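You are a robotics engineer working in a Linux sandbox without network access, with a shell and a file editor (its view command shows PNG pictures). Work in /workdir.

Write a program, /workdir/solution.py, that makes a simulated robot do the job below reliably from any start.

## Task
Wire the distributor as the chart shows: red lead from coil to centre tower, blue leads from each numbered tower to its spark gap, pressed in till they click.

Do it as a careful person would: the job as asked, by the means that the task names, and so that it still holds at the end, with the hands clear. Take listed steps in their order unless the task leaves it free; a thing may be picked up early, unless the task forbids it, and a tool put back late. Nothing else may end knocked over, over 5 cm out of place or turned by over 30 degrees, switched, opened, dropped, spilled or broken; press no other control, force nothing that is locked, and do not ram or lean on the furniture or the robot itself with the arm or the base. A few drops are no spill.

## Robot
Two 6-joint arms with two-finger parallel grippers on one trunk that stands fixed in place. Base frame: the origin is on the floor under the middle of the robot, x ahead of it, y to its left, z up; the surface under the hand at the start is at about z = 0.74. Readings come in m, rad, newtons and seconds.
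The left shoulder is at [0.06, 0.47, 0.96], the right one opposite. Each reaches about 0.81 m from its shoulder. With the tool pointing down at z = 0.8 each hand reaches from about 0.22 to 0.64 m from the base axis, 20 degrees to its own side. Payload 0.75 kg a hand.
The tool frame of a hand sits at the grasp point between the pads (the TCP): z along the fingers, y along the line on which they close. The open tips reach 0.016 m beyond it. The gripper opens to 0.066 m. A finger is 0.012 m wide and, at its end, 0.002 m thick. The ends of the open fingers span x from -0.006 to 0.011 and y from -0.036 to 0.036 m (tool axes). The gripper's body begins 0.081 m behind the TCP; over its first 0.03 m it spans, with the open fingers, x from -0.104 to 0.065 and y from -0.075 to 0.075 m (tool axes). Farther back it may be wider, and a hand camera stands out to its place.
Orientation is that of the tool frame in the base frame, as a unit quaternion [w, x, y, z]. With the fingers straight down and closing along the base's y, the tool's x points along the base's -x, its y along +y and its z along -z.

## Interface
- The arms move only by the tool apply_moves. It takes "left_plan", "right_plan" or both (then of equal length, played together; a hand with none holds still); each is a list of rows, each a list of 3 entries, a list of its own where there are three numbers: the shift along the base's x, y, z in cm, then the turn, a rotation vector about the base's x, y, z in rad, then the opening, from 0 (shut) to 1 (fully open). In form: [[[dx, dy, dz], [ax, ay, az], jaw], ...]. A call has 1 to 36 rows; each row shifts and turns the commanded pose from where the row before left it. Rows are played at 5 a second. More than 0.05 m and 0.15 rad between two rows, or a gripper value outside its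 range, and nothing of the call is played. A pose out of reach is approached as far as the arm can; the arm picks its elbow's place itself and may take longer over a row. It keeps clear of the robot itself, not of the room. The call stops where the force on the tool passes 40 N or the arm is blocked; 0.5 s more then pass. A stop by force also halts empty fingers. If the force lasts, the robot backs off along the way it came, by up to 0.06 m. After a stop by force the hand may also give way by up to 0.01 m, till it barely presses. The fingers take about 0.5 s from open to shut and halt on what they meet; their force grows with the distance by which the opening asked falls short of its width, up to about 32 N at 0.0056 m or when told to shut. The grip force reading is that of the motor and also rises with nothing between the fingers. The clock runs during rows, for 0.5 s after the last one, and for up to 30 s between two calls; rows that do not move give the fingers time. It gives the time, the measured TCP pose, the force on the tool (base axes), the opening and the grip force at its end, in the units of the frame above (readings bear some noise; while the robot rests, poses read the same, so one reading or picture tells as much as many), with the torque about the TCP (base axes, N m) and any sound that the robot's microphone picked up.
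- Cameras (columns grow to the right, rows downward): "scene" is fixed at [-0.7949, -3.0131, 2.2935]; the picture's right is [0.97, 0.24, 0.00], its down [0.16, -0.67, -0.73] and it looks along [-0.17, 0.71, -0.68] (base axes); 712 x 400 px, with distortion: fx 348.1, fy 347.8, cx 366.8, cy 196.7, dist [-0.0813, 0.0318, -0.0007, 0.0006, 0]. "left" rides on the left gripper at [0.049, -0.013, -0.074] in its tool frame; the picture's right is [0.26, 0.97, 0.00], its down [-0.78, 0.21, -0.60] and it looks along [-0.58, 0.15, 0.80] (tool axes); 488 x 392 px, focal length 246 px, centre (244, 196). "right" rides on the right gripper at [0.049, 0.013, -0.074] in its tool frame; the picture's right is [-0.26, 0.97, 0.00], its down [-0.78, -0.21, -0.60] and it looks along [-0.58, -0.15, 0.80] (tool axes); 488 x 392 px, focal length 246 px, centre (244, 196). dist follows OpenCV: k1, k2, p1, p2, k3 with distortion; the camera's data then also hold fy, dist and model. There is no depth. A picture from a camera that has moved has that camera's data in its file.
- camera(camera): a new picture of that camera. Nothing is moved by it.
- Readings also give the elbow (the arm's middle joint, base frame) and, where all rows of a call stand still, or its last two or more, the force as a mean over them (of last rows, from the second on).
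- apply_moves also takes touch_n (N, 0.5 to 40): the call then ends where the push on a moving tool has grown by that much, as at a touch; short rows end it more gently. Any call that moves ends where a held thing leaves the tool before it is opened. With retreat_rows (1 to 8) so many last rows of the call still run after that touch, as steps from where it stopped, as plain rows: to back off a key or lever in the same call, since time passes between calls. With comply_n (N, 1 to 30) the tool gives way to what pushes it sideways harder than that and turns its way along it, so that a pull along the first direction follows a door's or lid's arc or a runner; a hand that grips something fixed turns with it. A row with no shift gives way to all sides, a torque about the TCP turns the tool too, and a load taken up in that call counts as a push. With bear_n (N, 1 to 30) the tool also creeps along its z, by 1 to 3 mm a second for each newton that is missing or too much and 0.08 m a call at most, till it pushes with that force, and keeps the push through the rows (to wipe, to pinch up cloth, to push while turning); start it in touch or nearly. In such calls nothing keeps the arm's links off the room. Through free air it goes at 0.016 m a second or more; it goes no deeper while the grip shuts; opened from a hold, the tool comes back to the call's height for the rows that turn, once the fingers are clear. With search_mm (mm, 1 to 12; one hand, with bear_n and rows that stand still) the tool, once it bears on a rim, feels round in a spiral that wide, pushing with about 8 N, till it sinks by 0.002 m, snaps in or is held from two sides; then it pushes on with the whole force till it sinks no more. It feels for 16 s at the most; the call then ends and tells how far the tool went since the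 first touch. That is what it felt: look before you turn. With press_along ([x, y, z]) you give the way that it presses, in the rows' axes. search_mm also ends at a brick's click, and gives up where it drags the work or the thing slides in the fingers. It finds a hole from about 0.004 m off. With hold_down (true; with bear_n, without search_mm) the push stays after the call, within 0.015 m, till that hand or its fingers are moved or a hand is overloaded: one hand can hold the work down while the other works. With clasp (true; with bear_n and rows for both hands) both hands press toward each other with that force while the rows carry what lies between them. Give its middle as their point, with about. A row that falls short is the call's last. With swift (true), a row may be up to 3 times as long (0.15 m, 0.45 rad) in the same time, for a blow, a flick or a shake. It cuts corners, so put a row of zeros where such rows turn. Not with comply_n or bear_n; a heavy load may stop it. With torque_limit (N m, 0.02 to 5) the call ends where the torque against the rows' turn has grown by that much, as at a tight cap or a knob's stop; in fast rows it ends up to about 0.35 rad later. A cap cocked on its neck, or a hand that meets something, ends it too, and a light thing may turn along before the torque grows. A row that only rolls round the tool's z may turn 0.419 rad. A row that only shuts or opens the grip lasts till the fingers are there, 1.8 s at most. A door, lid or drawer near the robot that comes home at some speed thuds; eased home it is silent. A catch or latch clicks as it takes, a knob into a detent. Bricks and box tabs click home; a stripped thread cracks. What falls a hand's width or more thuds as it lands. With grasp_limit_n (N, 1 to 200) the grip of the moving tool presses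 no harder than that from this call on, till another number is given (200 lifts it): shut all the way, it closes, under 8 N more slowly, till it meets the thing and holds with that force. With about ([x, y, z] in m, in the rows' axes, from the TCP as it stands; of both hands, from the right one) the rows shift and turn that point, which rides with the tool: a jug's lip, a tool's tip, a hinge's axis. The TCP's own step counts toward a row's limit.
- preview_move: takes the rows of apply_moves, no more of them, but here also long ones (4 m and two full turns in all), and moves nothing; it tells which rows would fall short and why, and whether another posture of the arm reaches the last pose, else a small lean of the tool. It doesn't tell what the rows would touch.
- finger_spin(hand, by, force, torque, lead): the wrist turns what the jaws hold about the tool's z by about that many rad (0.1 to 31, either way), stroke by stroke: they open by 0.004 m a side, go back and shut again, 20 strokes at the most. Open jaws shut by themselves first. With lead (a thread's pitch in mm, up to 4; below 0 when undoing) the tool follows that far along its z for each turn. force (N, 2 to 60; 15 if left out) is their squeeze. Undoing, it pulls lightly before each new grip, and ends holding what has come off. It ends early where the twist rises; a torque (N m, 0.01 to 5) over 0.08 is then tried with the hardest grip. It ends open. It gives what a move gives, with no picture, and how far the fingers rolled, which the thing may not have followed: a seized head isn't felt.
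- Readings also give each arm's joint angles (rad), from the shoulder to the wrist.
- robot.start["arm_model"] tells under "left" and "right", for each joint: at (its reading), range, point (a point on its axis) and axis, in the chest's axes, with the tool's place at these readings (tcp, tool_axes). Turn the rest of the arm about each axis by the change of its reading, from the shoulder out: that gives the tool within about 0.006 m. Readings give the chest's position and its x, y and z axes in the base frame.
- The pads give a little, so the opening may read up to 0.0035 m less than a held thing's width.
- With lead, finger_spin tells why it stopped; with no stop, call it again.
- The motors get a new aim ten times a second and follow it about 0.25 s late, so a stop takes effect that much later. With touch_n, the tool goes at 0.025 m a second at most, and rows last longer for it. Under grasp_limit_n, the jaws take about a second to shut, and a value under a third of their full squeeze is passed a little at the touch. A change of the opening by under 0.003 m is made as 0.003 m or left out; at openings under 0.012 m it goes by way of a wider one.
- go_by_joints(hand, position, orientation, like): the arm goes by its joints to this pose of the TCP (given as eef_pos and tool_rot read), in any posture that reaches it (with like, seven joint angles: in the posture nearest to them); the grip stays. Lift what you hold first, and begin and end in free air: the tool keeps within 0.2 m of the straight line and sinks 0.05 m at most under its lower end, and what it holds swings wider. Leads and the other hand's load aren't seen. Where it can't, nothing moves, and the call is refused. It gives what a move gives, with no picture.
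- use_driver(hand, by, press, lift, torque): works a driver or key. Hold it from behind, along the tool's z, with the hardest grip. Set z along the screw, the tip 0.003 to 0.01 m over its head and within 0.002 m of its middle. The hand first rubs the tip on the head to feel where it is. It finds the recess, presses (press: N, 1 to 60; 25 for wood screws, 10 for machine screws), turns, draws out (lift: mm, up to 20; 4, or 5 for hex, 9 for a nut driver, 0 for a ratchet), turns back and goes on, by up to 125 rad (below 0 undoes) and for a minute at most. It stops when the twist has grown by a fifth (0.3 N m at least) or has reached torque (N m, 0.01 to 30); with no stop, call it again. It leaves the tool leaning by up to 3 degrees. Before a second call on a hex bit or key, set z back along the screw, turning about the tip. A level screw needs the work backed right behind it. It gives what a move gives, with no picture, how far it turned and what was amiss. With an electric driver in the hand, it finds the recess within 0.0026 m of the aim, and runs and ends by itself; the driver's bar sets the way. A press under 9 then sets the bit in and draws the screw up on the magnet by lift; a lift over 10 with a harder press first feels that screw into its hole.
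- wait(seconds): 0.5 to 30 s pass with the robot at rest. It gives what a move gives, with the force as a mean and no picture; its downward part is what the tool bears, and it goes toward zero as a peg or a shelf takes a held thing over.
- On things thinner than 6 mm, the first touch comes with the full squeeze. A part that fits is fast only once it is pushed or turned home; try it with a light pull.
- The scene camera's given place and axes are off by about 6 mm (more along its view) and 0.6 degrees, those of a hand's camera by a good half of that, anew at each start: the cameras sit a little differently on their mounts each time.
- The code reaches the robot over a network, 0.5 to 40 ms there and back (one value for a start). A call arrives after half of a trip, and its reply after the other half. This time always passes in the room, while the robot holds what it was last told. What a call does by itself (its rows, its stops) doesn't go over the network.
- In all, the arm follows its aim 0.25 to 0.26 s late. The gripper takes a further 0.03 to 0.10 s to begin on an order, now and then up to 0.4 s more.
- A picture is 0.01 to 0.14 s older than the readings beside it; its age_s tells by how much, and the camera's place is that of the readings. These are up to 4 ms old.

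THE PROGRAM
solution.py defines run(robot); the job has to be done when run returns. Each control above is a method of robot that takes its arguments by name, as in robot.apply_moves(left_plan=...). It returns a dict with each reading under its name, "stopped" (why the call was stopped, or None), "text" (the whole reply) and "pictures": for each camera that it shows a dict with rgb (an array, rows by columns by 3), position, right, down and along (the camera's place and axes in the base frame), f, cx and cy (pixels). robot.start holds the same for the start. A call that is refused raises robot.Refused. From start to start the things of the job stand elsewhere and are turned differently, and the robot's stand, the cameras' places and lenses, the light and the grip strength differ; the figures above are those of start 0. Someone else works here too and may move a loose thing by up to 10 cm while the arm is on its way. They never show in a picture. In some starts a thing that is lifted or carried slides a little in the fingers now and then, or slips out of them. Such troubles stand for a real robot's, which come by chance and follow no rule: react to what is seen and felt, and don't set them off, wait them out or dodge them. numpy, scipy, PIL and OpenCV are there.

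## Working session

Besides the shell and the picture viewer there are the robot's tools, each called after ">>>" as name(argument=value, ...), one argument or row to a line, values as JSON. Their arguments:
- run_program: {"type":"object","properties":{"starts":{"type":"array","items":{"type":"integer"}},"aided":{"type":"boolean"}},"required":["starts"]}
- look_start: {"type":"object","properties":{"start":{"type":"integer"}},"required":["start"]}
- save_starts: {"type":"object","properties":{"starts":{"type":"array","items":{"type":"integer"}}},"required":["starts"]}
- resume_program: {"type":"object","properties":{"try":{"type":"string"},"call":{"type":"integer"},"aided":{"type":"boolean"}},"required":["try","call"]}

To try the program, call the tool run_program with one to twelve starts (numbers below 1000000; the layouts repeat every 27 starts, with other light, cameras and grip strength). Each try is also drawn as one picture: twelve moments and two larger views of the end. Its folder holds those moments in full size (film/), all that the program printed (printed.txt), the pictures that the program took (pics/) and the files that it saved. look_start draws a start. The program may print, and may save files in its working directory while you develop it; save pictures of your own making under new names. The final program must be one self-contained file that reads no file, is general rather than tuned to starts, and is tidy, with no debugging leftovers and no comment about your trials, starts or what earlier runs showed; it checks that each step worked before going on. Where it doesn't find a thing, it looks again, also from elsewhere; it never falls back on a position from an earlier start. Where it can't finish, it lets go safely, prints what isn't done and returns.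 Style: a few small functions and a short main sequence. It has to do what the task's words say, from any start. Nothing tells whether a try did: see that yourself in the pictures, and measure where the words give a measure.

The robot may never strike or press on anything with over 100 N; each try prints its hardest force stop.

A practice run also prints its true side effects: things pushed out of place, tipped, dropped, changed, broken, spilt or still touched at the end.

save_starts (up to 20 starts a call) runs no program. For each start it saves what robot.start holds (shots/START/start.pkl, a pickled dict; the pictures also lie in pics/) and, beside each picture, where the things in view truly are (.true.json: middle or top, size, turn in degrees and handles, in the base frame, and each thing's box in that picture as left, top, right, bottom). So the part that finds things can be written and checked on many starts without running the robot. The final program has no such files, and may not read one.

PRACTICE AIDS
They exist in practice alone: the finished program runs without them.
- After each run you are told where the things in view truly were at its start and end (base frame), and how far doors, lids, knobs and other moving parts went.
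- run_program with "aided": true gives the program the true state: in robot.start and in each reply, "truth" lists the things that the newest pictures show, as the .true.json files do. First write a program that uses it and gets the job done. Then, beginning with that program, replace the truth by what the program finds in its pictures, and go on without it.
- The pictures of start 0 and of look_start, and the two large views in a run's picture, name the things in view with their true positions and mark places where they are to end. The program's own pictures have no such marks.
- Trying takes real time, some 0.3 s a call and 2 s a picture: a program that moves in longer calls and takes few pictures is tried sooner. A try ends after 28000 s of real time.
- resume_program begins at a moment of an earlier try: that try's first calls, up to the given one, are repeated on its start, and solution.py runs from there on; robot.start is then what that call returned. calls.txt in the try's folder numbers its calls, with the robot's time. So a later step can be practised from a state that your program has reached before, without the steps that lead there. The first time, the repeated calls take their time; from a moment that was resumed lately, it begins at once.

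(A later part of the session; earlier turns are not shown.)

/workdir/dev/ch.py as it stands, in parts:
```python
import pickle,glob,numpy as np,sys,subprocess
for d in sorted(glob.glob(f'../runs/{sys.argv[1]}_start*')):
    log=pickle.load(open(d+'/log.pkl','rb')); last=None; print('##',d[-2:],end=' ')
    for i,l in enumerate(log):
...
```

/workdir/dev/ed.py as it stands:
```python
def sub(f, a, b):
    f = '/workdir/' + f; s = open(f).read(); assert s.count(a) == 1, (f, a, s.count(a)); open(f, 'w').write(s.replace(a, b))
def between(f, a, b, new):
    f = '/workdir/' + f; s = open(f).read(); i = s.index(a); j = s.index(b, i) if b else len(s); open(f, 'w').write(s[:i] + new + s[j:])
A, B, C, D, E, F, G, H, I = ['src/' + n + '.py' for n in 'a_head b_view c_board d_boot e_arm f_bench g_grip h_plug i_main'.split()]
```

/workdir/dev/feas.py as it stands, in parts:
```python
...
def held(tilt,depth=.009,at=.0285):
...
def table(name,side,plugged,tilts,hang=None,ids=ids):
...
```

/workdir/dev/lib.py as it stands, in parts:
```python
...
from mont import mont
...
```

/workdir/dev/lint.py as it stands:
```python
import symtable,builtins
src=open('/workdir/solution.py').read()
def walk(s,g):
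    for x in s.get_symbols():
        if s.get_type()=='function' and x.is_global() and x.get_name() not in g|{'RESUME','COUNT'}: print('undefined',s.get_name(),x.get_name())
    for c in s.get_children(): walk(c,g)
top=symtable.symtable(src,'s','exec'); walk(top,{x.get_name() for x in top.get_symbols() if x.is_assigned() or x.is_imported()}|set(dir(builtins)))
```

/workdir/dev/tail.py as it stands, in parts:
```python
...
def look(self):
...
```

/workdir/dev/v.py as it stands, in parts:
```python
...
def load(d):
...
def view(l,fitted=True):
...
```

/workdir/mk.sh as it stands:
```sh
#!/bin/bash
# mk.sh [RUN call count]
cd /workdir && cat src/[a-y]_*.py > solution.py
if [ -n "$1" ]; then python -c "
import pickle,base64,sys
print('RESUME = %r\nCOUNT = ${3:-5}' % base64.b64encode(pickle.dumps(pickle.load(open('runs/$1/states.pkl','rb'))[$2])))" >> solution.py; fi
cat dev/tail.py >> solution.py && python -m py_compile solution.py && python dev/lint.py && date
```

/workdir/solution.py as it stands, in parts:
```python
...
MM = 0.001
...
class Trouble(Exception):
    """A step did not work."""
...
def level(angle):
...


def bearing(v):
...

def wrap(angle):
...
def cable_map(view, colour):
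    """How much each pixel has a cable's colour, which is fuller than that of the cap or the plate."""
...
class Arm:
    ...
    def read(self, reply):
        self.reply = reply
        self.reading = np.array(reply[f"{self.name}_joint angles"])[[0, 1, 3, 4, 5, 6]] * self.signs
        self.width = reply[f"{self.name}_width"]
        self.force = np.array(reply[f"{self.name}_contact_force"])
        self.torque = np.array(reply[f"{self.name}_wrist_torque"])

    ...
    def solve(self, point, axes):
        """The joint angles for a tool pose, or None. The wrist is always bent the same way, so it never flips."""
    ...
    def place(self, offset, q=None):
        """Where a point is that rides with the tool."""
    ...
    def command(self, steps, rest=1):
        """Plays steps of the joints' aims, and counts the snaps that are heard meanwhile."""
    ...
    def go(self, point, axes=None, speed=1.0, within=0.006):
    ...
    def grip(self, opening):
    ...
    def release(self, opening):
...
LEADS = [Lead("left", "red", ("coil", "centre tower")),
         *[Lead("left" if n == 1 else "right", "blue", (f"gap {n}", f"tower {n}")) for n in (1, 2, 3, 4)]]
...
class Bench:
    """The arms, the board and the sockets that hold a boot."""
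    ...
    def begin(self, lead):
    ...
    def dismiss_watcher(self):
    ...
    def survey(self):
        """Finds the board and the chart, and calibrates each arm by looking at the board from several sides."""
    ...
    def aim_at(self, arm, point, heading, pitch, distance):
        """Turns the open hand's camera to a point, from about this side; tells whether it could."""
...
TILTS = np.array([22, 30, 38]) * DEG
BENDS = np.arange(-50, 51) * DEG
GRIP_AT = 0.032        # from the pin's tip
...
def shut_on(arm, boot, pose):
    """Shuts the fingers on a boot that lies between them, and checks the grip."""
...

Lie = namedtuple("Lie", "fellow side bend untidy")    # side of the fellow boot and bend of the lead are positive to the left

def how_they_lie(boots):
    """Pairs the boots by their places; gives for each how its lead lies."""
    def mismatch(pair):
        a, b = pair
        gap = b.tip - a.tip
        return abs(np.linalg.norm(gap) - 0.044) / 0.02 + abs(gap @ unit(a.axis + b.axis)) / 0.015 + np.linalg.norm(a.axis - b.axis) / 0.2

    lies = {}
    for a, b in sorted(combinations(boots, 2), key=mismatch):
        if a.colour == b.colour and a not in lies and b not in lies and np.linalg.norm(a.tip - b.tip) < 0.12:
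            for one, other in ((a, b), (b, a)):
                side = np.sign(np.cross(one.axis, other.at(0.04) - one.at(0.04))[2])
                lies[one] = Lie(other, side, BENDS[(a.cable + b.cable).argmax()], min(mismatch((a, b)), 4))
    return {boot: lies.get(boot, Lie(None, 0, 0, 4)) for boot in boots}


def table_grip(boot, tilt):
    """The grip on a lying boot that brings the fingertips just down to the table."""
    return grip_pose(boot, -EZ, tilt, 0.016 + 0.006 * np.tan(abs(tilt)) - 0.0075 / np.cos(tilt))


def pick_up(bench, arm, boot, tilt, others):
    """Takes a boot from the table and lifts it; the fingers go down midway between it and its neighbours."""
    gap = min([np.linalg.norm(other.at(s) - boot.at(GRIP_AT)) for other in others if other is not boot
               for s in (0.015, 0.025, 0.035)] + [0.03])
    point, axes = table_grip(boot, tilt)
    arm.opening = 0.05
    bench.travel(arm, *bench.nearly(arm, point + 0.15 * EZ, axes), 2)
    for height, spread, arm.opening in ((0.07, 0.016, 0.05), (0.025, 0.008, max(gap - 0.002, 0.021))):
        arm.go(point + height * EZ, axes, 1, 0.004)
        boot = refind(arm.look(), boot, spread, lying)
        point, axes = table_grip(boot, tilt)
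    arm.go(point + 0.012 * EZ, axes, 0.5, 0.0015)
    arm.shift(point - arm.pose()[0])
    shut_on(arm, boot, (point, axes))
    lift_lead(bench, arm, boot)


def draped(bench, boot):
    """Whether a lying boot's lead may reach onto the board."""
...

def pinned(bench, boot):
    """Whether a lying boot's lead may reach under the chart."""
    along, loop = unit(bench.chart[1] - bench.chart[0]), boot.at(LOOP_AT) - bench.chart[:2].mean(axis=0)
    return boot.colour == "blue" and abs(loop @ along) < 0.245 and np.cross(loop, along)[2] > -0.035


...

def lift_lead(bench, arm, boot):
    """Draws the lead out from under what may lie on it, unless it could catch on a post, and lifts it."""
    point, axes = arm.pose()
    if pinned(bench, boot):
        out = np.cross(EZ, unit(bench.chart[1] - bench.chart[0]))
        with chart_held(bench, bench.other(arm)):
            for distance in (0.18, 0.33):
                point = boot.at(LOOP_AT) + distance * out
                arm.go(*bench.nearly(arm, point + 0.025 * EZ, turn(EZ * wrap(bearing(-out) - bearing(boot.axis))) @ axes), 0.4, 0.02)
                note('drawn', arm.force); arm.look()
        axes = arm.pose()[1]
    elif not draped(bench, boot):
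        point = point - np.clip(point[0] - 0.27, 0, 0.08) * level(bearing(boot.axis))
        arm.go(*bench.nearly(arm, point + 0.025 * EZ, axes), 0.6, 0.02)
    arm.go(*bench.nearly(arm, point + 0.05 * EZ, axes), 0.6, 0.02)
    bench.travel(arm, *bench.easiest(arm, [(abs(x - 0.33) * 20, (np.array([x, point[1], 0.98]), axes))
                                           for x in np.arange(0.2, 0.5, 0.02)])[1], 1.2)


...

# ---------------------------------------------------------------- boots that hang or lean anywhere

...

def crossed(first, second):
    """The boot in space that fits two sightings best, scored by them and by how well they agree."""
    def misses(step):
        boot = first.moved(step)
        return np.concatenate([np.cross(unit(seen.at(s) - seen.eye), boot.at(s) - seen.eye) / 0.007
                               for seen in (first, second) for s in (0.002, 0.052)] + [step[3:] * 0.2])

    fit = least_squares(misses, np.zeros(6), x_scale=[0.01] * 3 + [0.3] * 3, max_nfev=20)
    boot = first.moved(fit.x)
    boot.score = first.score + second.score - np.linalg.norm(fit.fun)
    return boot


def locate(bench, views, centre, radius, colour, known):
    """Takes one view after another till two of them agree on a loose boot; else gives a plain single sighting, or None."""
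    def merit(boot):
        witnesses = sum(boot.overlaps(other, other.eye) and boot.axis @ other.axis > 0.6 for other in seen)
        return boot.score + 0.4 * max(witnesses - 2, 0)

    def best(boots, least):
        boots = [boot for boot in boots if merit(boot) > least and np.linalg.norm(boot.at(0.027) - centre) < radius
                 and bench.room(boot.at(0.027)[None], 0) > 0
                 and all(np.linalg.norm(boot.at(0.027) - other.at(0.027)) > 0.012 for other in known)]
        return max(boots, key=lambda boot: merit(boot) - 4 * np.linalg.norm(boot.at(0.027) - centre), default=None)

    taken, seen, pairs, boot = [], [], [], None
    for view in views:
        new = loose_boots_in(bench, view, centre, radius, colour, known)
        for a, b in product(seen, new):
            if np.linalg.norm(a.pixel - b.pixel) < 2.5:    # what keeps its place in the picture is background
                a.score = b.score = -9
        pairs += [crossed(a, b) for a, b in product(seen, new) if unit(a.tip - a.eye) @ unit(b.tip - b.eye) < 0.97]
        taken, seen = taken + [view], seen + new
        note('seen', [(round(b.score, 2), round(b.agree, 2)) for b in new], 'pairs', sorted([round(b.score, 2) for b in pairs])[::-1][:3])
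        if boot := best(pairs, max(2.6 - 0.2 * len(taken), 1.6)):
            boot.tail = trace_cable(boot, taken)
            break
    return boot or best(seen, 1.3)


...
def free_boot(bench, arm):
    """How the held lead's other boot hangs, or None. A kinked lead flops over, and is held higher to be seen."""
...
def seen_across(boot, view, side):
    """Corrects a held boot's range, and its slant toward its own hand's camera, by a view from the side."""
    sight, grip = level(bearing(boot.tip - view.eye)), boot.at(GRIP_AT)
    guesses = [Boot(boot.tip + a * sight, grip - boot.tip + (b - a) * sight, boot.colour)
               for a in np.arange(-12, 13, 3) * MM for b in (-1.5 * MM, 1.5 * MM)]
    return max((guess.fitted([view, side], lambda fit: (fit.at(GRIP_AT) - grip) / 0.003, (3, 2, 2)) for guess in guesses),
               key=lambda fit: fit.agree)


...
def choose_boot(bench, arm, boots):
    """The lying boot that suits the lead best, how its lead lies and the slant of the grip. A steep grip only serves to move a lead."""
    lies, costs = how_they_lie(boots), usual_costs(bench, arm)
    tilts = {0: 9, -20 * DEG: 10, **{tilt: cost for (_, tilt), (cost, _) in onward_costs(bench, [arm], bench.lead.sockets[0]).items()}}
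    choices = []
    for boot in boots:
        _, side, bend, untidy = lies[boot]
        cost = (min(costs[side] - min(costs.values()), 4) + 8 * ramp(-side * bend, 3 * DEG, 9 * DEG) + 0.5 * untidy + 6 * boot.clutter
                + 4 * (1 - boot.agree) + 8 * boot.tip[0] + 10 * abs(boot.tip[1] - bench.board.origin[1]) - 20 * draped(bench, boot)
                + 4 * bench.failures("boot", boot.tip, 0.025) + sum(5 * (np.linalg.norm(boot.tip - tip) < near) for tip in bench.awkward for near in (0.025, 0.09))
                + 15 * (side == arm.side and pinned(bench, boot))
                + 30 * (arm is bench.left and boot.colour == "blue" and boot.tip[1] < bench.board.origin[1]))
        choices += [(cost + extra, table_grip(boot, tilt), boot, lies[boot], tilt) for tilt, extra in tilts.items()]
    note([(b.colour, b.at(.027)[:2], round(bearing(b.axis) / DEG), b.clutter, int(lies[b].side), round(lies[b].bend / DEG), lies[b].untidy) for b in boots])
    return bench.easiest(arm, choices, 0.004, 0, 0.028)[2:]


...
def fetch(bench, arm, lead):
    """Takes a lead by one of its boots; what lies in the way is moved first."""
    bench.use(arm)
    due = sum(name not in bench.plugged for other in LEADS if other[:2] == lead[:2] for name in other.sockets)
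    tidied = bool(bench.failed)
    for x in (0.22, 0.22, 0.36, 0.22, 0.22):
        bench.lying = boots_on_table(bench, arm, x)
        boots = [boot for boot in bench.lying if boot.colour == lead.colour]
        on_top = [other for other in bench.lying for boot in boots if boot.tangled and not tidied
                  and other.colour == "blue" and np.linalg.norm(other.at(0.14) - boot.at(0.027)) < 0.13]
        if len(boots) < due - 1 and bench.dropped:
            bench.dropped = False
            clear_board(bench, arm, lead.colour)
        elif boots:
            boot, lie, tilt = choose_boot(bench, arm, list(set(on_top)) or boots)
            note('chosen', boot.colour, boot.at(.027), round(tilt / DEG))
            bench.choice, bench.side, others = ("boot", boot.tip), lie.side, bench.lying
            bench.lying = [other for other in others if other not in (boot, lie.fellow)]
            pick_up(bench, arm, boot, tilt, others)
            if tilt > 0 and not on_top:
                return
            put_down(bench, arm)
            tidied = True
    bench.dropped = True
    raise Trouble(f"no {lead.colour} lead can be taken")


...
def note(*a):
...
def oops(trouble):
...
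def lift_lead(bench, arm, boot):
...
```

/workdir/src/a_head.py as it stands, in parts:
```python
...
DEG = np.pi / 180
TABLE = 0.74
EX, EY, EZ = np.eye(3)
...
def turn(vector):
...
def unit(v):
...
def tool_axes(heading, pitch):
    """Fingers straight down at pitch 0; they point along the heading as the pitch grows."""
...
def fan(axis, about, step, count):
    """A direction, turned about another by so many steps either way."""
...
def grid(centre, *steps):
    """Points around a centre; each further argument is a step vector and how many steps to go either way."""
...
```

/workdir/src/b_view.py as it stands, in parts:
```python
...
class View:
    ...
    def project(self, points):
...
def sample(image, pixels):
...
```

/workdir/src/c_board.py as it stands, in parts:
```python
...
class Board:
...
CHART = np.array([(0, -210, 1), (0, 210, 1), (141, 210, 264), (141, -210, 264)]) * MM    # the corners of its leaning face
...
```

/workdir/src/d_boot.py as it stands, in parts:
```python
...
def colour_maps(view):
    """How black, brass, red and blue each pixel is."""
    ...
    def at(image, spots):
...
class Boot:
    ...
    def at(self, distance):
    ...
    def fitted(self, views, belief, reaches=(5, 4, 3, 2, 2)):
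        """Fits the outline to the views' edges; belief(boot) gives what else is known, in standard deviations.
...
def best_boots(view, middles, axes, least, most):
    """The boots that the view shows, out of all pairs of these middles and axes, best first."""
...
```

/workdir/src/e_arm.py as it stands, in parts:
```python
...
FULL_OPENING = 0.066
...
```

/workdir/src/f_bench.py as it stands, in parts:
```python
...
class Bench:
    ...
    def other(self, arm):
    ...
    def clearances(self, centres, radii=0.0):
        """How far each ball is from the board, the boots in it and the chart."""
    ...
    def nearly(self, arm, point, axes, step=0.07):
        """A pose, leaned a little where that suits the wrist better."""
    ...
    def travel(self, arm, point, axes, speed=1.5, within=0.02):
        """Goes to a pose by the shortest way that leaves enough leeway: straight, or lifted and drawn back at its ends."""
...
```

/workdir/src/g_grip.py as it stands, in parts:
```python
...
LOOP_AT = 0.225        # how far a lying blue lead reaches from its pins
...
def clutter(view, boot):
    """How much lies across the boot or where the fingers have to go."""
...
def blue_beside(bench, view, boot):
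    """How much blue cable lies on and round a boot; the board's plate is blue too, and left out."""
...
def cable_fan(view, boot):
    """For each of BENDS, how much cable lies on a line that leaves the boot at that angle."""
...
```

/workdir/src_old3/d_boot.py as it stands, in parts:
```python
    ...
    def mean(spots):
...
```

View /workdir/pics/a.png

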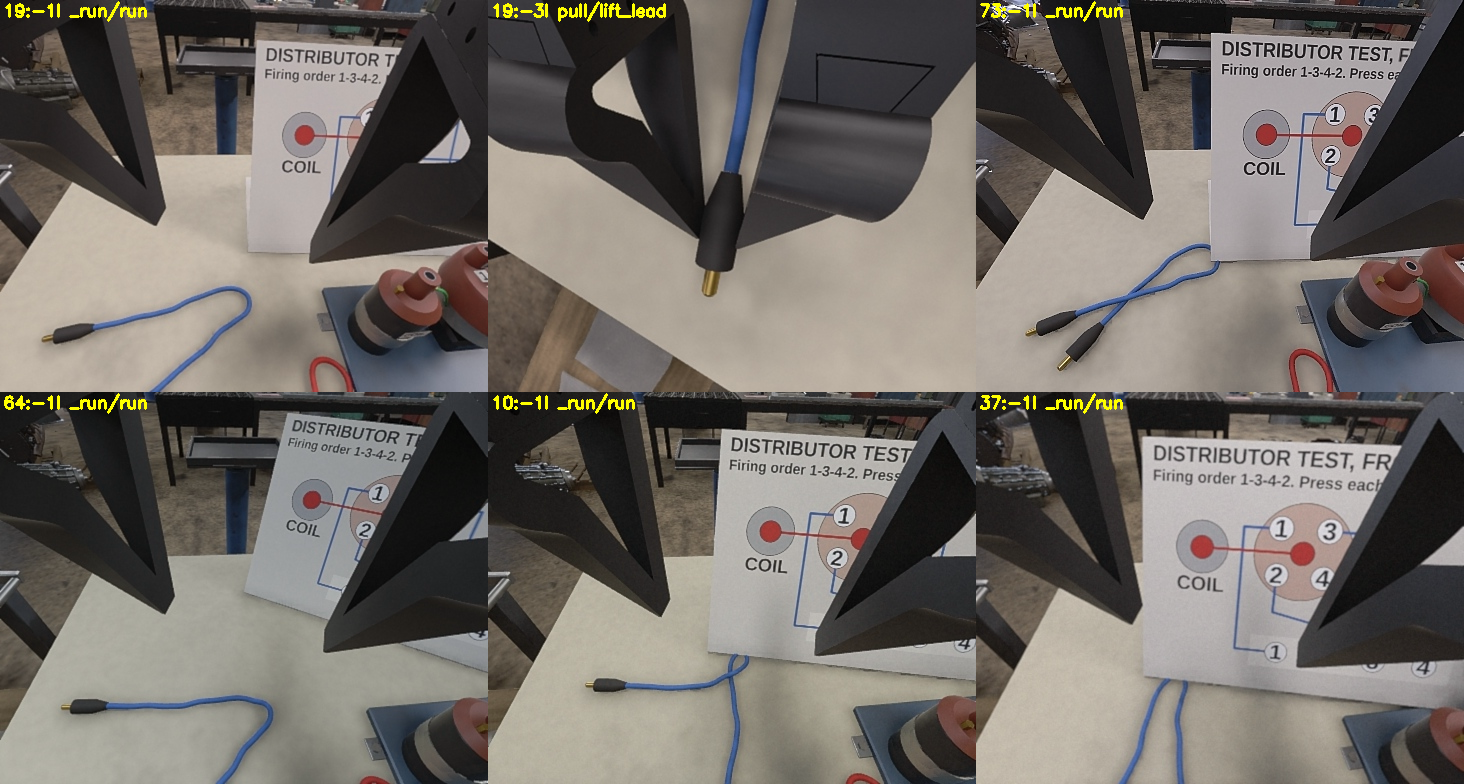

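```bash
cd /workdir/dev && cat > e12.py <<'EOF'
from ed import *
between(G, "def boots_on_table(", "Lie = namedtuple", '''def near_chart(bench, boot):
    along, loop = unit(bench.chart[1] - bench.chart[0]), boot.at(LOOP_AT) - bench.chart[:2].mean(axis=0)
    return abs(loop @ along) < 0.26 and np.cross(loop, along)[2] > -0.045


def lying_boots_in(bench, view, centre):
    """The boots that a view shows on the table. A lead is pinned if it ends at the chart without its legs meeting."""
    guesses = best_boots(view, grid(centre, (EX * 0.003, 80), (EY * 0.003, 90)), fan(EX, EZ, 10 * DEG, 18), 0.2, 10)
    boots = [guess.fitted([view], lying, (3, 2, 2)) for guess in guesses]
    boots = [boot for boot in boots if boot.agree > 0.5 and bench.clearances(boot.at(0.027)[None])[0] > 0]
    patches = cv2.connectedComponents(np.uint8(colour_maps(view)[..., 3] > 0.4))[1].astype(np.float32)
    cables = [sample(patches, view.project(boot.at(0.062))[None, None]).item() for boot in boots]
    for boot, cable in zip(boots, cables):
        boot.clutter, boot.cable = clutter(view, boot), cable_fan(view, boot)
        boot.tangled = boot.colour == "red" and blue_beside(bench, view, boot) > 0.05
        boot.pinned = boot.colour == "blue" and near_chart(bench, boot) and not (cable and cables.count(cable) > 1)
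    return boots


def boots_on_table(bench, arm, x=0.22):
    """Looks over the table on this arm's side and before the board."""
    boots, distinct = [], []
    arm.opening = FULL_OPENING
    for offset in (0.46, 0.31, 0.14):
        y = np.clip(bench.board.origin[1] + offset * arm.side, -0.52, 0.52)
        bench.travel(arm, *bench.nearly(arm, np.array([x, y, 1.02]), tool_axes(0, 4 * DEG)), 2)
        boots += lying_boots_in(bench, arm.look(), np.array([x + 0.15, y, TABLE + 0.009]))
    for boot in sorted(boots, key=lambda b: -b.agree):
        same = next((other for other in distinct if np.linalg.norm(boot.at(0.027) - other.at(0.027)) < 0.013), None)
        if same:
            same.cable, same.pinned = np.maximum(same.cable, boot.cable), same.pinned and boot.pinned
        else:
            distinct.append(boot)
    return distinct


''')
EOF
python e12.py; cat > t_pin3.py <<'EOF'
from v import *
import multiprocessing as mp
cv2.setNumThreads(1)
class Bn(Bench):
    def __init__(s): s.plugged=()
def one(d):
    log=pickle.load(open(d+'/log.pkl','rb')); C=[t for l in log for t in (l.get('truth') or []) if 'chart' in t['name']]
    if not C: return ''
    C=C[0]; R=turn(EZ*(C['yaw']+90)*DEG); b=Bn(); b.chart=(CHART-[.0955,0,0])@R.T+np.r_[C['centre'][:2],TABLE]; out=[]
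    ids=[i for i,l in enumerate(log) if l['tag'].startswith('boots_on_table')]
    for k in range(0,min(len(ids),12),3):
        B=[]
        for i in ids[k:k+3]:
            b.board=Board(*log[i]['board']); v=view(log[i]); B+=[x for x in lying_boots_in(b,v,np.r_[v.eye[0]+.2,v.eye[1],TABLE+.009]) if x.colour=='blue' and near_chart(b,x)]
        D={}
        for x in B:
            key=next((o for o in D if np.linalg.norm(o.tip-x.tip)<.013),x); D[key]=D.get(key,'')+'-P'[int(x.pinned)]
        if D: out.append(f'p{ids[k]}:'+','.join(D.values()))
    return d.split('/')[-1]+' '+' '.join(out) if out else ''
ds=[d for s in (2,3,4,7,8,10,13,17,19,21,22) for d in sorted(glob.glob(f'../runs/0[23]*_start{s}'))[-3:]]+glob.glob('../runs/036_start[3-9]*')
print(*filter(None,mp.Pool(2).map(one,ds,1)),sep='\n')
EOF
time python t_pin3.py
```

```text
031_start2 p94:PPP,P-- p135:PPP,P
034_start2 p90:P--,PPP
028_start3 p10:- p16:- p45:-
031_start3 p10:- p16:- p67:-
028_start7 p10:P p45:P
029_start7 p10:P
030_start7 p10:PP p58:P
028_start8 p68:PP p106:P
029_start8 p69:PP p106:P
034_start10 p9:PP,PP p60:PP,PP
035_start10 p9:PP,P
036_start10 p9:PP,PP
028_start13 p10:PP p54:P
032_start17 p10:PP
034_start17 p10:PP p49:PP
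034_start19 p10:PP,P p53:PP,P
035_start19 p10:PP,P
036_start19 p10:PP,P
036_start73 p10:PP,P
036_start91 p9:PP,PP
036_start37 p8:PP,P
036_start46 p10:PP,P
036_start64 p9:PP,PP
real	0m27.607s
user	0m51.573s
sys	0m1.949s
```

```bash
cd /workdir/dev && cat > e13.py <<'EOF'
from ed import *
between(G, "def near_chart(", "Lie = namedtuple", '''def lying_boots_in(bench, view, centre):
    for guess in best_boots(view, grid(centre, (EX * 0.003, 80), (EY * 0.003, 90)), fan(EX, EZ, 10 * DEG, 18), 0.2, 10):
        boot = guess.fitted([view], lying, (3, 2, 2))
        if boot.agree > 0.5 and bench.clearances(boot.at(0.027)[None])[0] > 0:
            boot.clutter, boot.cable = clutter(view, boot), cable_fan(view, boot)
            boot.tangled = boot.colour == "red" and blue_beside(bench, view, boot) > 0.05
            yield boot


def boots_on_table(bench, arm, x=0.22):
    """Looks over the table on this arm's side and before the board."""
    boots, distinct = [], []
    arm.opening = FULL_OPENING
    for offset in (0.46, 0.31, 0.14):
        y = np.clip(bench.board.origin[1] + offset * arm.side, -0.52, 0.52)
        bench.travel(arm, *bench.nearly(arm, np.array([x, y, 1.02]), tool_axes(0, 4 * DEG)), 2)
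        boots += lying_boots_in(bench, arm.look(), np.array([x + 0.15, y, TABLE + 0.009]))
    for boot in sorted(boots, key=lambda b: -b.agree):
        same = [other for other in distinct if np.linalg.norm(boot.at(0.027) - other.at(0.027)) < 0.013]
        if same:
            same[0].cable = np.maximum(same[0].cable, boot.cable)
        else:
            distinct.append(boot)
    return distinct


''')
sub(G, '''Lie = namedtuple("Lie", "fellow side bend untidy")''', '''Lie = namedtuple("Lie", "fellow side bend untidy crossed")''')
between(G, "    lies = {}\n", "def table_grip", '''    def leg(boot):
        return boot.at(np.arange(0, 0.21, 0.01)[:, None])

    lies = {}
    for a, b in sorted(combinations(boots, 2), key=mismatch):
        if a.colour == b.colour and a not in lies and b not in lies and np.linalg.norm(a.tip - b.tip) < 0.12:
            crossed = any(cdist((leg(a) + leg(b)) / 2, leg(other)).min() < 0.02 for other in boots if other not in (a, b))
            for one, other in ((a, b), (b, a)):
                side = np.sign(np.cross(one.axis, other.at(0.04) - one.at(0.04))[2])
                lies[one] = Lie(other, side, BENDS[(a.cable + b.cable).argmax()], min(mismatch((a, b)), 4), crossed)
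    return {boot: lies.get(boot, Lie(None, 0, 0, 4, True)) for boot in boots}


''')
sub(G, "def crossed(first, second):", "def triangulated(first, second):")
sub(G, "pairs += [crossed(a, b)", "pairs += [triangulated(a, b)")
sub(G, "Takes a boot from the table and lifts it; the", "Takes hold of a boot on the table; the")
sub(G, "    shut_on(arm, boot, (point, axes))\n    lift_lead(bench, arm, boot)\n", "    shut_on(arm, boot, (point, axes))\n")
between(G, "def pinned(", "        point = point - np.clip(point[0] - 0.27", '''def lift_lead(bench, arm, boot):
    """Draws the lead out from under what may lie on it, unless it could catch on a post, and lifts it."""
    point, axes = arm.pose()
    if not draped(bench, boot):
''')
sub(G, "# ---------------------------------------------------------------- boots that hang", '''# ---------------------------------------------------------------- a lead that is caught under the chart

def pinned(bench, arm, boot):
    """Whether a lying boot's lead reaches the chart and its two legs vanish there."""
    along, loop = unit(bench.chart[1] - bench.chart[0]), boot.at(LOOP_AT) * [1, 1, 0] + (TABLE + 0.004) * EZ
    offset = loop - bench.chart[:2].mean(axis=0)
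    if (boot.colour == "red" or abs(offset @ along) > 0.245 or np.cross(offset, along)[2] < -0.045
            or not bench.aim_at(arm, loop, bearing(boot.axis), 0, 0.3)):
        return False
    view = arm.look()
    patches = cv2.connectedComponents(np.uint8(cable_map(view, "blue") > 0.4))[1]
    arc = view.project(loop - 0.055 * np.array(fan(level(bearing(boot.axis)), EZ, DEG, 75)))
    met = patches[tuple(np.clip(arc, 0, view.size - 1).astype(int).T[::-1])]
    legs = met[(met > 0) & (np.diff(met, prepend=0) != 0)]
    note('chart legs', legs)
    return len(legs) == len(set(legs)) > 1


@contextmanager
def chart_held(bench, arm):
    """Holds the chart by its edge. The hand may have to come at a slant, so it shuts only till it has a firm hold."""
    foot, top = bench.chart[[1, 2] if arm is bench.left else [0, 3]]
    inward, down = unit(bench.chart[0] - bench.chart[1]) * arm.side, unit(foot - top)
    point, square = foot - 0.125 * down + 0.01 * inward, np.c_[down, np.cross(inward, down), inward] @ turn(EY * 0.2)
    axes = min((turn(EZ * veer * DEG * arm.side) @ square for veer in range(10, 38, 2)),
               key=lambda axes: arm.solve(point + 0.002 * EX, axes) is None)
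    bench.watcher, arm.opening = arm, FULL_OPENING
    bench.travel(arm, point - 0.08 * inward - 0.01 * EX, axes)
    try:
        arm.go(point, axes, 0.6)
        for opening in np.arange(24.8, -1, -3.1) * MM:
            arm.grip(opening)
            note('chart', arm.width / MM, arm.squeeze)
            if arm.squeeze > 14:
                break
        if arm.width < 0.0015:
            raise Trouble("the fingers missed the chart")
        yield
    finally:
        note('chart end', arm.width / MM, arm.squeeze)
        arm.grip(FULL_OPENING)
        arm.go(point - 0.08 * axes[:, 2], axes, 1, 0.03)
    bench.dismiss_watcher()


def tug(arm, point, axes, way):
    """Pulls ever harder, rocking up and down, till what held the lead gives way; tells how far it has come."""
    distance, most = 0.01, 0
    for rise in (0, 0.04) * 10:
        arm.go(point + distance * way + rise * EZ, axes, 0.4, 1)
        arm.command([], rest=5)
        pull = -arm.force @ way
        note('drawn', round(distance / MM), round(pull))
        if pull < 0.5 * most - 2 or pull < 6 and distance > 0.08:
            return distance
        distance, most = distance + 0.015 * (pull < 15), max(most, pull)
    return 0


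def unpin(bench, arm, boot):
    """Draws a lead sideways out from under the chart by its outer boot, while the other hand holds the chart."""
    along = unit(bench.chart[1] - bench.chart[0])
    way = unit(along * arm.side + 0.25 * np.cross(EZ, along))
    pick_up(bench, arm, boot, TILTS[0], bench.lying)
    (point, axes), loop = arm.pose(), arm.place(arm.held.at(LOOP_AT))
    spins = [turn(EZ * share * wrap(bearing(way) - bearing(point - loop))) for share in (0, 1 / 3, 2 / 3, 1)]
    arc = [(loop + spin @ (point - loop) + 0.01 * EZ, spin @ axes) for spin in spins]
    with chart_held(bench, bench.other(arm)):
        try:
            for pose in arc:
                arm.go(*pose, 0.6, 0.03)
            gained = tug(arm, *arc[-1], way)
            for point, axes in arc[:0:-1]:
                arm.go(point + gained * way, axes, 0.6, 0.03)
        finally:
            arm.release(0.03)
    arm.go(*bench.nearly(arm, arm.pose()[0] + 0.12 * EZ, axes), 1, 0.03)


# ---------------------------------------------------------------- boots that hang''')
sub(E, '''        self.width = reply[f"{self.name}_width"]\n''', '''        self.width, self.squeeze = reply[f"{self.name}_width"], reply[f"{self.name}_grip_force"]\n''')
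sub(I, "                + 15 * (side == arm.side and pinned(bench, boot))\n", "")
sub(I, "_, side, bend, untidy = lies[boot]", "_, side, bend, untidy, crossed = lies[boot]")
sub(I, "+ 0.5 * untidy + 6 * boot.clutter", "+ 0.5 * untidy + 6 * boot.clutter\n                + 7 * (crossed and bench.lead is LEADS[2])")
sub(I, '''            bench.lying = [other for other in others if other not in (boot, lie.fellow)]
            pick_up(bench, arm, boot, tilt, others)
''', '''            if pinned(bench, arm, boot):
                unpin(bench, arm, max(boot, lie.fellow or boot, key=lambda one: one.tip[1] * arm.side))
                continue
            bench.lying = [other for other in others if other not in (boot, lie.fellow)]
            pick_up(bench, arm, boot, tilt, others)
            lift_lead(bench, arm, boot)
''')
sub(H, "lambda fit: (fit.at(GRIP_AT) - grip) / 0.003, (3, 2, 2)) for guess in guesses),\n               key=lambda fit: fit.agree)",
       "lambda fit: np.r_[(fit.at(GRIP_AT) - grip) / 0.003, (fit.axis - boot.axis) / 0.15], (3, 2, 2))\n                for guess in guesses), key=lambda fit: fit.agree)")
EOF
python e13.py; cat > exp.py <<'EOF'
def _run(robot):
    bench = Bench(robot); bench.survey(); arm = bench.left if bench.board.origin[0] > .41 else bench.right; bench.begin(LEADS[1 if arm is bench.left else 3])
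    try:
        fetch(bench, arm, bench.lead); free_boot(bench, arm)
    except Trouble as t: oops(t)
EOF
cd .. && ./mk.sh && cat dev/exp.py >> solution.py
```

```text
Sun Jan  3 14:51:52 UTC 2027
```

>>> run_program(
  starts=[10,37,64,19,46,73],
  aided=true,
)

```text
start 10: the program ran to its end; ended at 241 s after 107 calls; force stops 0; side effects: wj lead b is still touched; picture: runs/037_start10/film.png
truly, at the start (base frame, m): red ignition lead middle [0.394, 0.331, 0.744]; lead boot middle [0.313, 0.385, 0.748], turned -128.0 degrees; lead boot middle [0.286, 0.35, 0.748], turned -127.0 degrees; blue ignition lead middle [0.515, 0.425, 0.745]; lead boot middle [0.397, 0.461, 0.748], turned -99.0 degrees; lead boot middle [0.392, 0.421, 0.749], turned -95.0 degrees; blue ignition lead middle [0.416, -0.067, 0.744]; lead boot middle [0.292, -0.049, 0.748], turned -84.0 degrees; lead boot middle [0.296, -0.093, 0.748], turned -84.0 degrees; blue ignition lead middle [0.514, -0.227, 0.744]; lead boot middle [0.392, -0.202, 0.748], turned -91.0 degrees; lead boot middle [0.391, -0.246, 0.748], turned -91.0 degrees; blue ignition lead middle [0.506, -0.315, 0.744]; lead boot middle [0.383, -0.296, 0.748], turned -89.0 degrees; lead boot middle [0.384, -0.34, 0.748], turned -89.0 degrees; wiring chart middle [0.674, 0.231, 0.874], turned -98.0 degrees
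truly, at the end (base frame, m): red ignition lead middle [0.394, 0.331, 0.744]; lead boot middle [0.313, 0.385, 0.748], turned -128.0 degrees; lead boot middle [0.286, 0.35, 0.748], turned -127.0 degrees; blue ignition lead middle [0.358, 0.387, 1.066]; lead boot middle [0.339, 0.39, 0.936], turned 156.0 degrees; lead boot middle [0.316, 0.377, 0.963], turned 176.0 degrees; blue ignition lead middle [0.416, -0.067, 0.744]; lead boot middle [0.292, -0.049, 0.748], turned -84.0 degrees; lead boot middle [0.296, -0.093, 0.748], turned -84.0 degrees; blue ignition lead middle [0.514, -0.227, 0.744]; lead boot middle [0.392, -0.202, 0.748], turned -91.0 degrees; lead boot middle [0.391, -0.246, 0.748], turned -91.0 degrees; blue ignition lead middle [0.506, -0.315, 0.744]; lead boot middle [0.383, -0.296, 0.748], turned -89.0 degrees; lead boot middle [0.384, -0.34, 0.748], turned -89.0 degrees; wiring chart middle [0.703, 0.224, 0.873], turned -105.0 degrees

start 37: the program ran to its end; ended at 153 s after 68 calls; force stops 0; side effects: none; picture: runs/037_start37/film.png
truly, at the start (base frame, m): red ignition lead middle [0.394, 0.331, 0.744]; lead boot middle [0.313, 0.385, 0.748], turned -128.0 degrees; lead boot middle [0.286, 0.35, 0.748], turned -127.0 degrees; blue ignition lead middle [0.515, 0.425, 0.745]; lead boot middle [0.397, 0.461, 0.748], turned -99.0 degrees; lead boot middle [0.392, 0.421, 0.749], turned -95.0 degrees; blue ignition lead middle [0.416, -0.067, 0.744]; lead boot middle [0.292, -0.049, 0.748], turned -84.0 degrees; lead boot middle [0.296, -0.093, 0.748], turned -84.0 degrees; blue ignition lead middle [0.514, -0.227, 0.744]; lead boot middle [0.392, -0.202, 0.748], turned -91.0 degrees; lead boot middle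 [0.391, -0.246, 0.748], turned -91.0 degrees; blue ignition lead middle [0.506, -0.315, 0.744]; lead boot middle [0.383, -0.296, 0.748], turned -89.0 degrees; lead boot middle [0.384, -0.34, 0.748], turned -89.0 degrees; wiring chart middle [0.674, 0.231, 0.874], turned -98.0 degrees
truly, at the end (base frame, m): red ignition lead middle [0.394, 0.331, 0.744]; lead boot middle [0.313, 0.385, 0.748], turned -128.0 degrees; lead boot middle [0.286, 0.35, 0.748], turned -127.0 degrees; blue ignition lead middle [0.529, 0.542, 0.745]; lead boot middle [0.499, 0.703, 0.749], turned -160.0 degrees; lead boot middle [0.386, 0.481, 0.749], turned -80.0 degrees; blue ignition lead middle [0.416, -0.067, 0.744]; blue ignition lead middle [0.514, -0.227, 0.744]; lead boot middle [0.391, -0.246, 0.748], turned -91.0 degrees; blue ignition lead middle [0.506, -0.315, 0.744]; lead boot middle [0.383, -0.296, 0.748], turned -89.0 degrees; lead boot middle [0.384, -0.34, 0.748], turned -89.0 degrees; wiring chart middle [0.669, 0.321, 0.874], turned -99.0 degrees

start 64: the program ran to its end; ended at 241 s after 107 calls; force stops 0; side effects: wj lead b is still touched; picture: runs/037_start64/film.png
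truly, at the start (base frame, m): red ignition lead middle [0.394, 0.331, 0.744]; lead boot middle [0.313, 0.385, 0.748], turned -128.0 degrees; lead boot middle [0.286, 0.35, 0.748], turned -127.0 degrees; blue ignition lead middle [0.515, 0.425, 0.745]; lead boot middle [0.397, 0.461, 0.748], turned -99.0 degrees; lead boot middle [0.392, 0.421, 0.749], turned -95.0 degrees; blue ignition lead middle [0.416, -0.067, 0.744]; lead boot middle [0.292, -0.049, 0.748], turned -84.0 degrees; lead boot middle [0.296, -0.093, 0.748], turned -84.0 degrees; blue ignition lead middle [0.514, -0.227, 0.744]; lead boot middle [0.392, -0.202, 0.748], turned -91.0 degrees; lead boot middle [0.391, -0.246, 0.748], turned -91.0 degrees; blue ignition lead middle [0.506, -0.315, 0.744]; lead boot middle [0.383, -0.296, 0.748], turned -89.0 degrees; lead boot middle [0.384, -0.34, 0.748], turned -89.0 degrees
truly, at the end (base frame, m): red ignition lead middle [0.394, 0.331, 0.744]; lead boot middle [0.313, 0.385, 0.748], turned -128.0 degrees; lead boot middle [0.286, 0.35, 0.748], turned -127.0 degrees; blue ignition lead middle [0.37, 0.381, 1.056]; lead boot middle [0.354, 0.384, 0.92], turned 155.0 degrees; lead boot middle [0.317, 0.376, 0.963], turned -179.0 degrees; blue ignition lead middle [0.416, -0.067, 0.744]; lead boot middle [0.292, -0.049, 0.748], turned -84.0 degrees; lead boot middle [0.296, -0.093, 0.748], turned -84.0 degrees; blue ignition lead middle [0.514, -0.227, 0.744]; lead boot middle [0.392, -0.202, 0.748], turned -91.0 degrees; lead boot middle [0.391, -0.246, 0.748], turned -91.0 degrees; blue ignition lead middle [0.506, -0.315, 0.744]; lead boot middle [0.383, -0.296, 0.748], turned -89.0 degrees; lead boot middle [0.384, -0.34, 0.748], turned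 -89.0 degrees; wiring chart middle [0.703, 0.226, 0.873], turned -105.0 degrees

start 19: the program ran to its end; ended at 140 s after 66 calls; force stops 0; side effects: none; picture: runs/037_start19/film.png
truly, at the start (base frame, m): red ignition lead middle [0.381, 0.114, 0.745]; lead boot middle [0.292, 0.13, 0.748], turned -109.0 degrees; lead boot middle [0.277, 0.088, 0.748], turned -107.0 degrees; blue ignition lead middle [0.489, 0.247, 0.747]; lead boot middle [0.404, 0.336, 0.749], turned -126.0 degrees; lead boot middle [0.376, 0.301, 0.749], turned -125.0 degrees; blue ignition lead middle [0.536, -0.348, 0.747]; lead boot middle [0.43, -0.289, 0.748], turned -111.0 degrees; lead boot middle [0.431, -0.291, 0.765], turned -128.0 degrees; blue ignition lead middle [0.486, -0.389, 0.746]; lead boot middle [0.362, -0.376, 0.748], turned -85.0 degrees; lead boot middle [0.367, -0.431, 0.748], turned -81.0 degrees; blue ignition lead middle [0.498, -0.467, 0.744]; lead boot middle [0.378, -0.499, 0.748], turned -65.0 degrees; lead boot middle [0.396, -0.539, 0.748], turned -65.0 degrees; wiring chart middle [0.664, 0.006, 0.874], turned -86.0 degrees
truly, at the end (base frame, m): red ignition lead middle [0.381, 0.114, 0.745]; lead boot middle [0.292, 0.13, 0.748], turned -109.0 degrees; lead boot middle [0.277, 0.088, 0.748], turned -107.0 degrees; blue ignition lead middle [0.497, 0.254, 0.749]; lead boot middle [0.437, 0.367, 0.749], turned -141.0 degrees; lead boot middle [0.375, 0.302, 0.749], turned -124.0 degrees; blue ignition lead middle [0.536, -0.348, 0.747]; blue ignition lead middle [0.486, -0.389, 0.746]; blue ignition lead middle [0.498, -0.467, 0.744]; wiring chart middle [0.667, 0.007, 0.874], turned -86.0 degrees

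start 46: the program ran to its end; ended at 169 s after 81 calls; force stops 0; side effects: none; picture: runs/037_start46/film.png
truly, at the start (base frame, m): red ignition lead middle [0.381, 0.114, 0.745]; lead boot middle [0.292, 0.13, 0.748], turned -109.0 degrees; lead boot middle [0.277, 0.088, 0.748], turned -107.0 degrees; blue ignition lead middle [0.489, 0.247, 0.747]; lead boot middle [0.404, 0.336, 0.749], turned -126.0 degrees; lead boot middle [0.376, 0.301, 0.749], turned -125.0 degrees; blue ignition lead middle [0.536, -0.348, 0.747]; lead boot middle [0.43, -0.289, 0.748], turned -111.0 degrees; lead boot middle [0.431, -0.291, 0.765], turned -128.0 degrees; blue ignition lead middle [0.486, -0.389, 0.746]; lead boot middle [0.362, -0.376, 0.748], turned -85.0 degrees; lead boot middle [0.367, -0.431, 0.748], turned -81.0 degrees; blue ignition lead middle [0.498, -0.467, 0.744]; lead boot middle [0.378, -0.499, 0.748], turned -65.0 degrees; lead boot middle [0.396, -0.539, 0.748], turned -65.0 degrees; wiring chart middle [0.664, 0.006, 0.874], turned -86.0 degrees
truly, at the end (base frame, m): blue ignition lead middle [0.476, 0.4, 0.751]; lead boot middle [0.461, 0.54, 0.748], turned -159.0 degrees; lead boot middle [0.329, 0.411, 0.749], turned -102.0 degrees; blue ignition lead middle [0.536, -0.348, 0.747]; blue ignition lead middle [0.486, -0.389, 0.746]; blue ignition lead middle [0.498, -0.467, 0.744]; wiring chart middle [0.634, 0.142, 0.879], turned -90.0 degrees

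start 73: the program ran to its end; ended at 138 s after 67 calls; force stops 0; side effects: none; picture: runs/037_start73/film.png
truly, at the start (base frame, m): red ignition lead middle [0.381, 0.114, 0.745]; lead boot middle [0.292, 0.13, 0.748], turned -109.0 degrees; lead boot middle [0.277, 0.088, 0.748], turned -107.0 degrees; blue ignition lead middle [0.489, 0.247, 0.747]; lead boot middle [0.404, 0.336, 0.749], turned -126.0 degrees; lead boot middle [0.376, 0.301, 0.749], turned -125.0 degrees; blue ignition lead middle [0.536, -0.348, 0.747]; lead boot middle [0.43, -0.289, 0.748], turned -111.0 degrees; lead boot middle [0.431, -0.291, 0.765], turned -128.0 degrees; blue ignition lead middle [0.486, -0.389, 0.746]; lead boot middle [0.362, -0.376, 0.748], turned -85.0 degrees; lead boot middle [0.367, -0.431, 0.748], turned -81.0 degrees; blue ignition lead middle [0.498, -0.467, 0.744]; lead boot middle [0.378, -0.499, 0.748], turned -65.0 degrees; lead boot middle [0.396, -0.539, 0.748], turned -65.0 degrees; wiring chart middle [0.664, 0.006, 0.874], turned -86.0 degrees
truly, at the end (base frame, m): red ignition lead middle [0.381, 0.114, 0.745]; lead boot middle [0.292, 0.13, 0.748], turned -109.0 degrees; lead boot middle [0.277, 0.088, 0.748], turned -107.0 degrees; blue ignition lead middle [0.504, 0.258, 0.749]; lead boot middle [0.448, 0.373, 0.749], turned -141.0 degrees; lead boot middle [0.378, 0.302, 0.749], turned -120.0 degrees; blue ignition lead middle [0.536, -0.348, 0.747]; blue ignition lead middle [0.486, -0.389, 0.746]; lead boot middle [0.362, -0.376, 0.748], turned -85.0 degrees; lead boot middle [0.367, -0.431, 0.748], turned -81.0 degrees; blue ignition lead middle [0.498, -0.467, 0.744]; lead boot middle [0.378,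 -0.499, 0.748], turned -65.0 degrees; lead boot middle [0.396, -0.539, 0.748], turned -65.0 degrees; wiring chart middle [0.669, 0.007, 0.874], turned -87.0 degrees
```

```bash
cd /workdir/dev && python ch.py 037 45 | sed 's/p[0-9]* drawn //g; s/p[0-9]* chart //g'
```

```text
## 10 p19 [29, -7, -1] -7 0; 
p11 chosen blue [0.397 0.42 0.747] 38;legs [2 1];24.60 0.00;21.80 0.40;18.90 0.20;16.00 0.10;12.50 0.90;12.20 12.40;11.50 23.60;10 -1;25 1;40 1;55 0;70 1;85 1;end 11.50 23.60;p18 chosen blue [0.411 0.524 0.747] 38;p24 free [-18. 25. -27.] [0.04 0.2 0.98];
## 19 
p12 chosen blue [0.372 0.304 0.747] 38;legs [2 1];25.20 0.10;22.20 0.00;18.20 0.00;15.20 0.10;12.20 0.10;10.00 0.00;6.40 19.30;p16 !! False (stopped in row 9 (right hand): the held thing left the tool; the commanded p;end 6.40 19.30;p16 OOPS the left arm did not get through its move (stopped in row 9 fetch/unpin/go/move/f;
## 37 
p10 chosen blue [0.392 0.418 0.747] 38;legs [2 1];24.80 0.00;22.00 0.10;18.90 0.40;15.20 0.00;12.10 0.10;9.60 1.50;9.00 16.60;10 2;25 5;40 6;p14 !! False (stopped in row 9 (right hand): the held thing left the tool; the commanded p;end 9.00 16.60;p14 OOPS the left arm did not get through its move (stopped in row 9 fetch/unpin/tug/go/mo;
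## 46 
p12 chosen blue [0.371 0.304 0.747] 38;legs [2 1];25.20 0.00;21.10 0.10;18.10 0.10;15.30 0.10;12.40 0.20;8.90 0.20;7.90 7.40;7.20 23.60;10 5;25 7;40 7;55 11;70 11;85 15;85 12;p16 !! False (stopped in row 7 (right hand): the held thing left the tool; the commanded p;end 7.20 23.60;p16 OOPS the left arm did not get through its move (stopped in row 7 fetch/unpin/tug/go/mo;
## 64 p19 [29, -5, -1] -7 0; 
p11 chosen blue [0.395 0.421 0.747] 38;legs [2 1];25.10 0.00;21.30 0.00;18.20 0.50;15.20 0.00;12.90 1.40;12.20 13.20;11.00 16.60;10 3;25 5;40 2;55 0;end 11.00 16.60;p18 chosen blue [0.43 0.589 0.747] 38;legs [1 1];p25 free [-12. 36. -44.] [-0.05 0.23 0.97];
## 73 
p12 chosen blue [0.372 0.301 0.747] 38;legs [2 1];24.50 0.00;21.60 0.00;18.50 0.10;15.60 0.00;12.50 0.10;9.10 0.20;6.50 22.10;p16 !! False (stopped in row 4 (right hand): the held thing left the tool; the commanded p;end 6.50 22.10;p16 OOPS the left arm did not get through its move (stopped in row 4 fetch/unpin/go/move/f;
```

```bash
cd /workdir/dev && cat > e14.py <<'EOF'
from ed import *
between(G, '    """Holds the chart by its edge.', "        if arm.width < 0.0015", '''    """Holds the chart by its edge. Fingers that have to come at a slant would turn it, so they shut only till it jams."""
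    foot, top = bench.chart[[1, 2] if arm is bench.left else [0, 3]]
    inward, down = unit(bench.chart[0] - bench.chart[1]) * arm.side, unit(foot - top)
    point, square = foot - 0.125 * down + 0.02 * inward - 0.012 * EX, np.c_[down, np.cross(inward, down), inward] @ turn(EY * 0.2)
    slant, axes = min(((slant, turn(EZ * slant * arm.side) @ square) for slant in np.arange(6, 38, 2) * DEG),
                      key=lambda way: arm.solve(point + 0.002 * EX, way[1]) is None)
    bench.watcher, arm.opening = arm, FULL_OPENING
    bench.travel(arm, point - 0.08 * inward - 0.01 * EX, axes)
    try:
        arm.go(point, axes, 0.6)
        for opening in np.arange(0.028, 0, -0.0031) if slant > 15 * DEG else [0]:
            arm.grip(opening)
            if arm.squeeze > 18:
                break
        note('chart', round(slant / DEG), opening / MM, arm.width / MM, arm.squeeze)
''')
sub(G, "along * arm.side + 0.25 * np.cross(EZ, along)", "along * arm.side + 0.4 * np.cross(EZ, along)")
sub(G, "        note('chart end', arm.width / MM, arm.squeeze)\n", "")
sub(G, "note('drawn', round(distance / MM), round(pull))", "note('drawn', round(distance / MM), round(pull), round(arm.reply['right_grip_force']))")
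EOF
python e14.py; cd .. && ./mk.sh && cat dev/exp.py >> solution.py
```

```text
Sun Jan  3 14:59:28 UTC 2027
```

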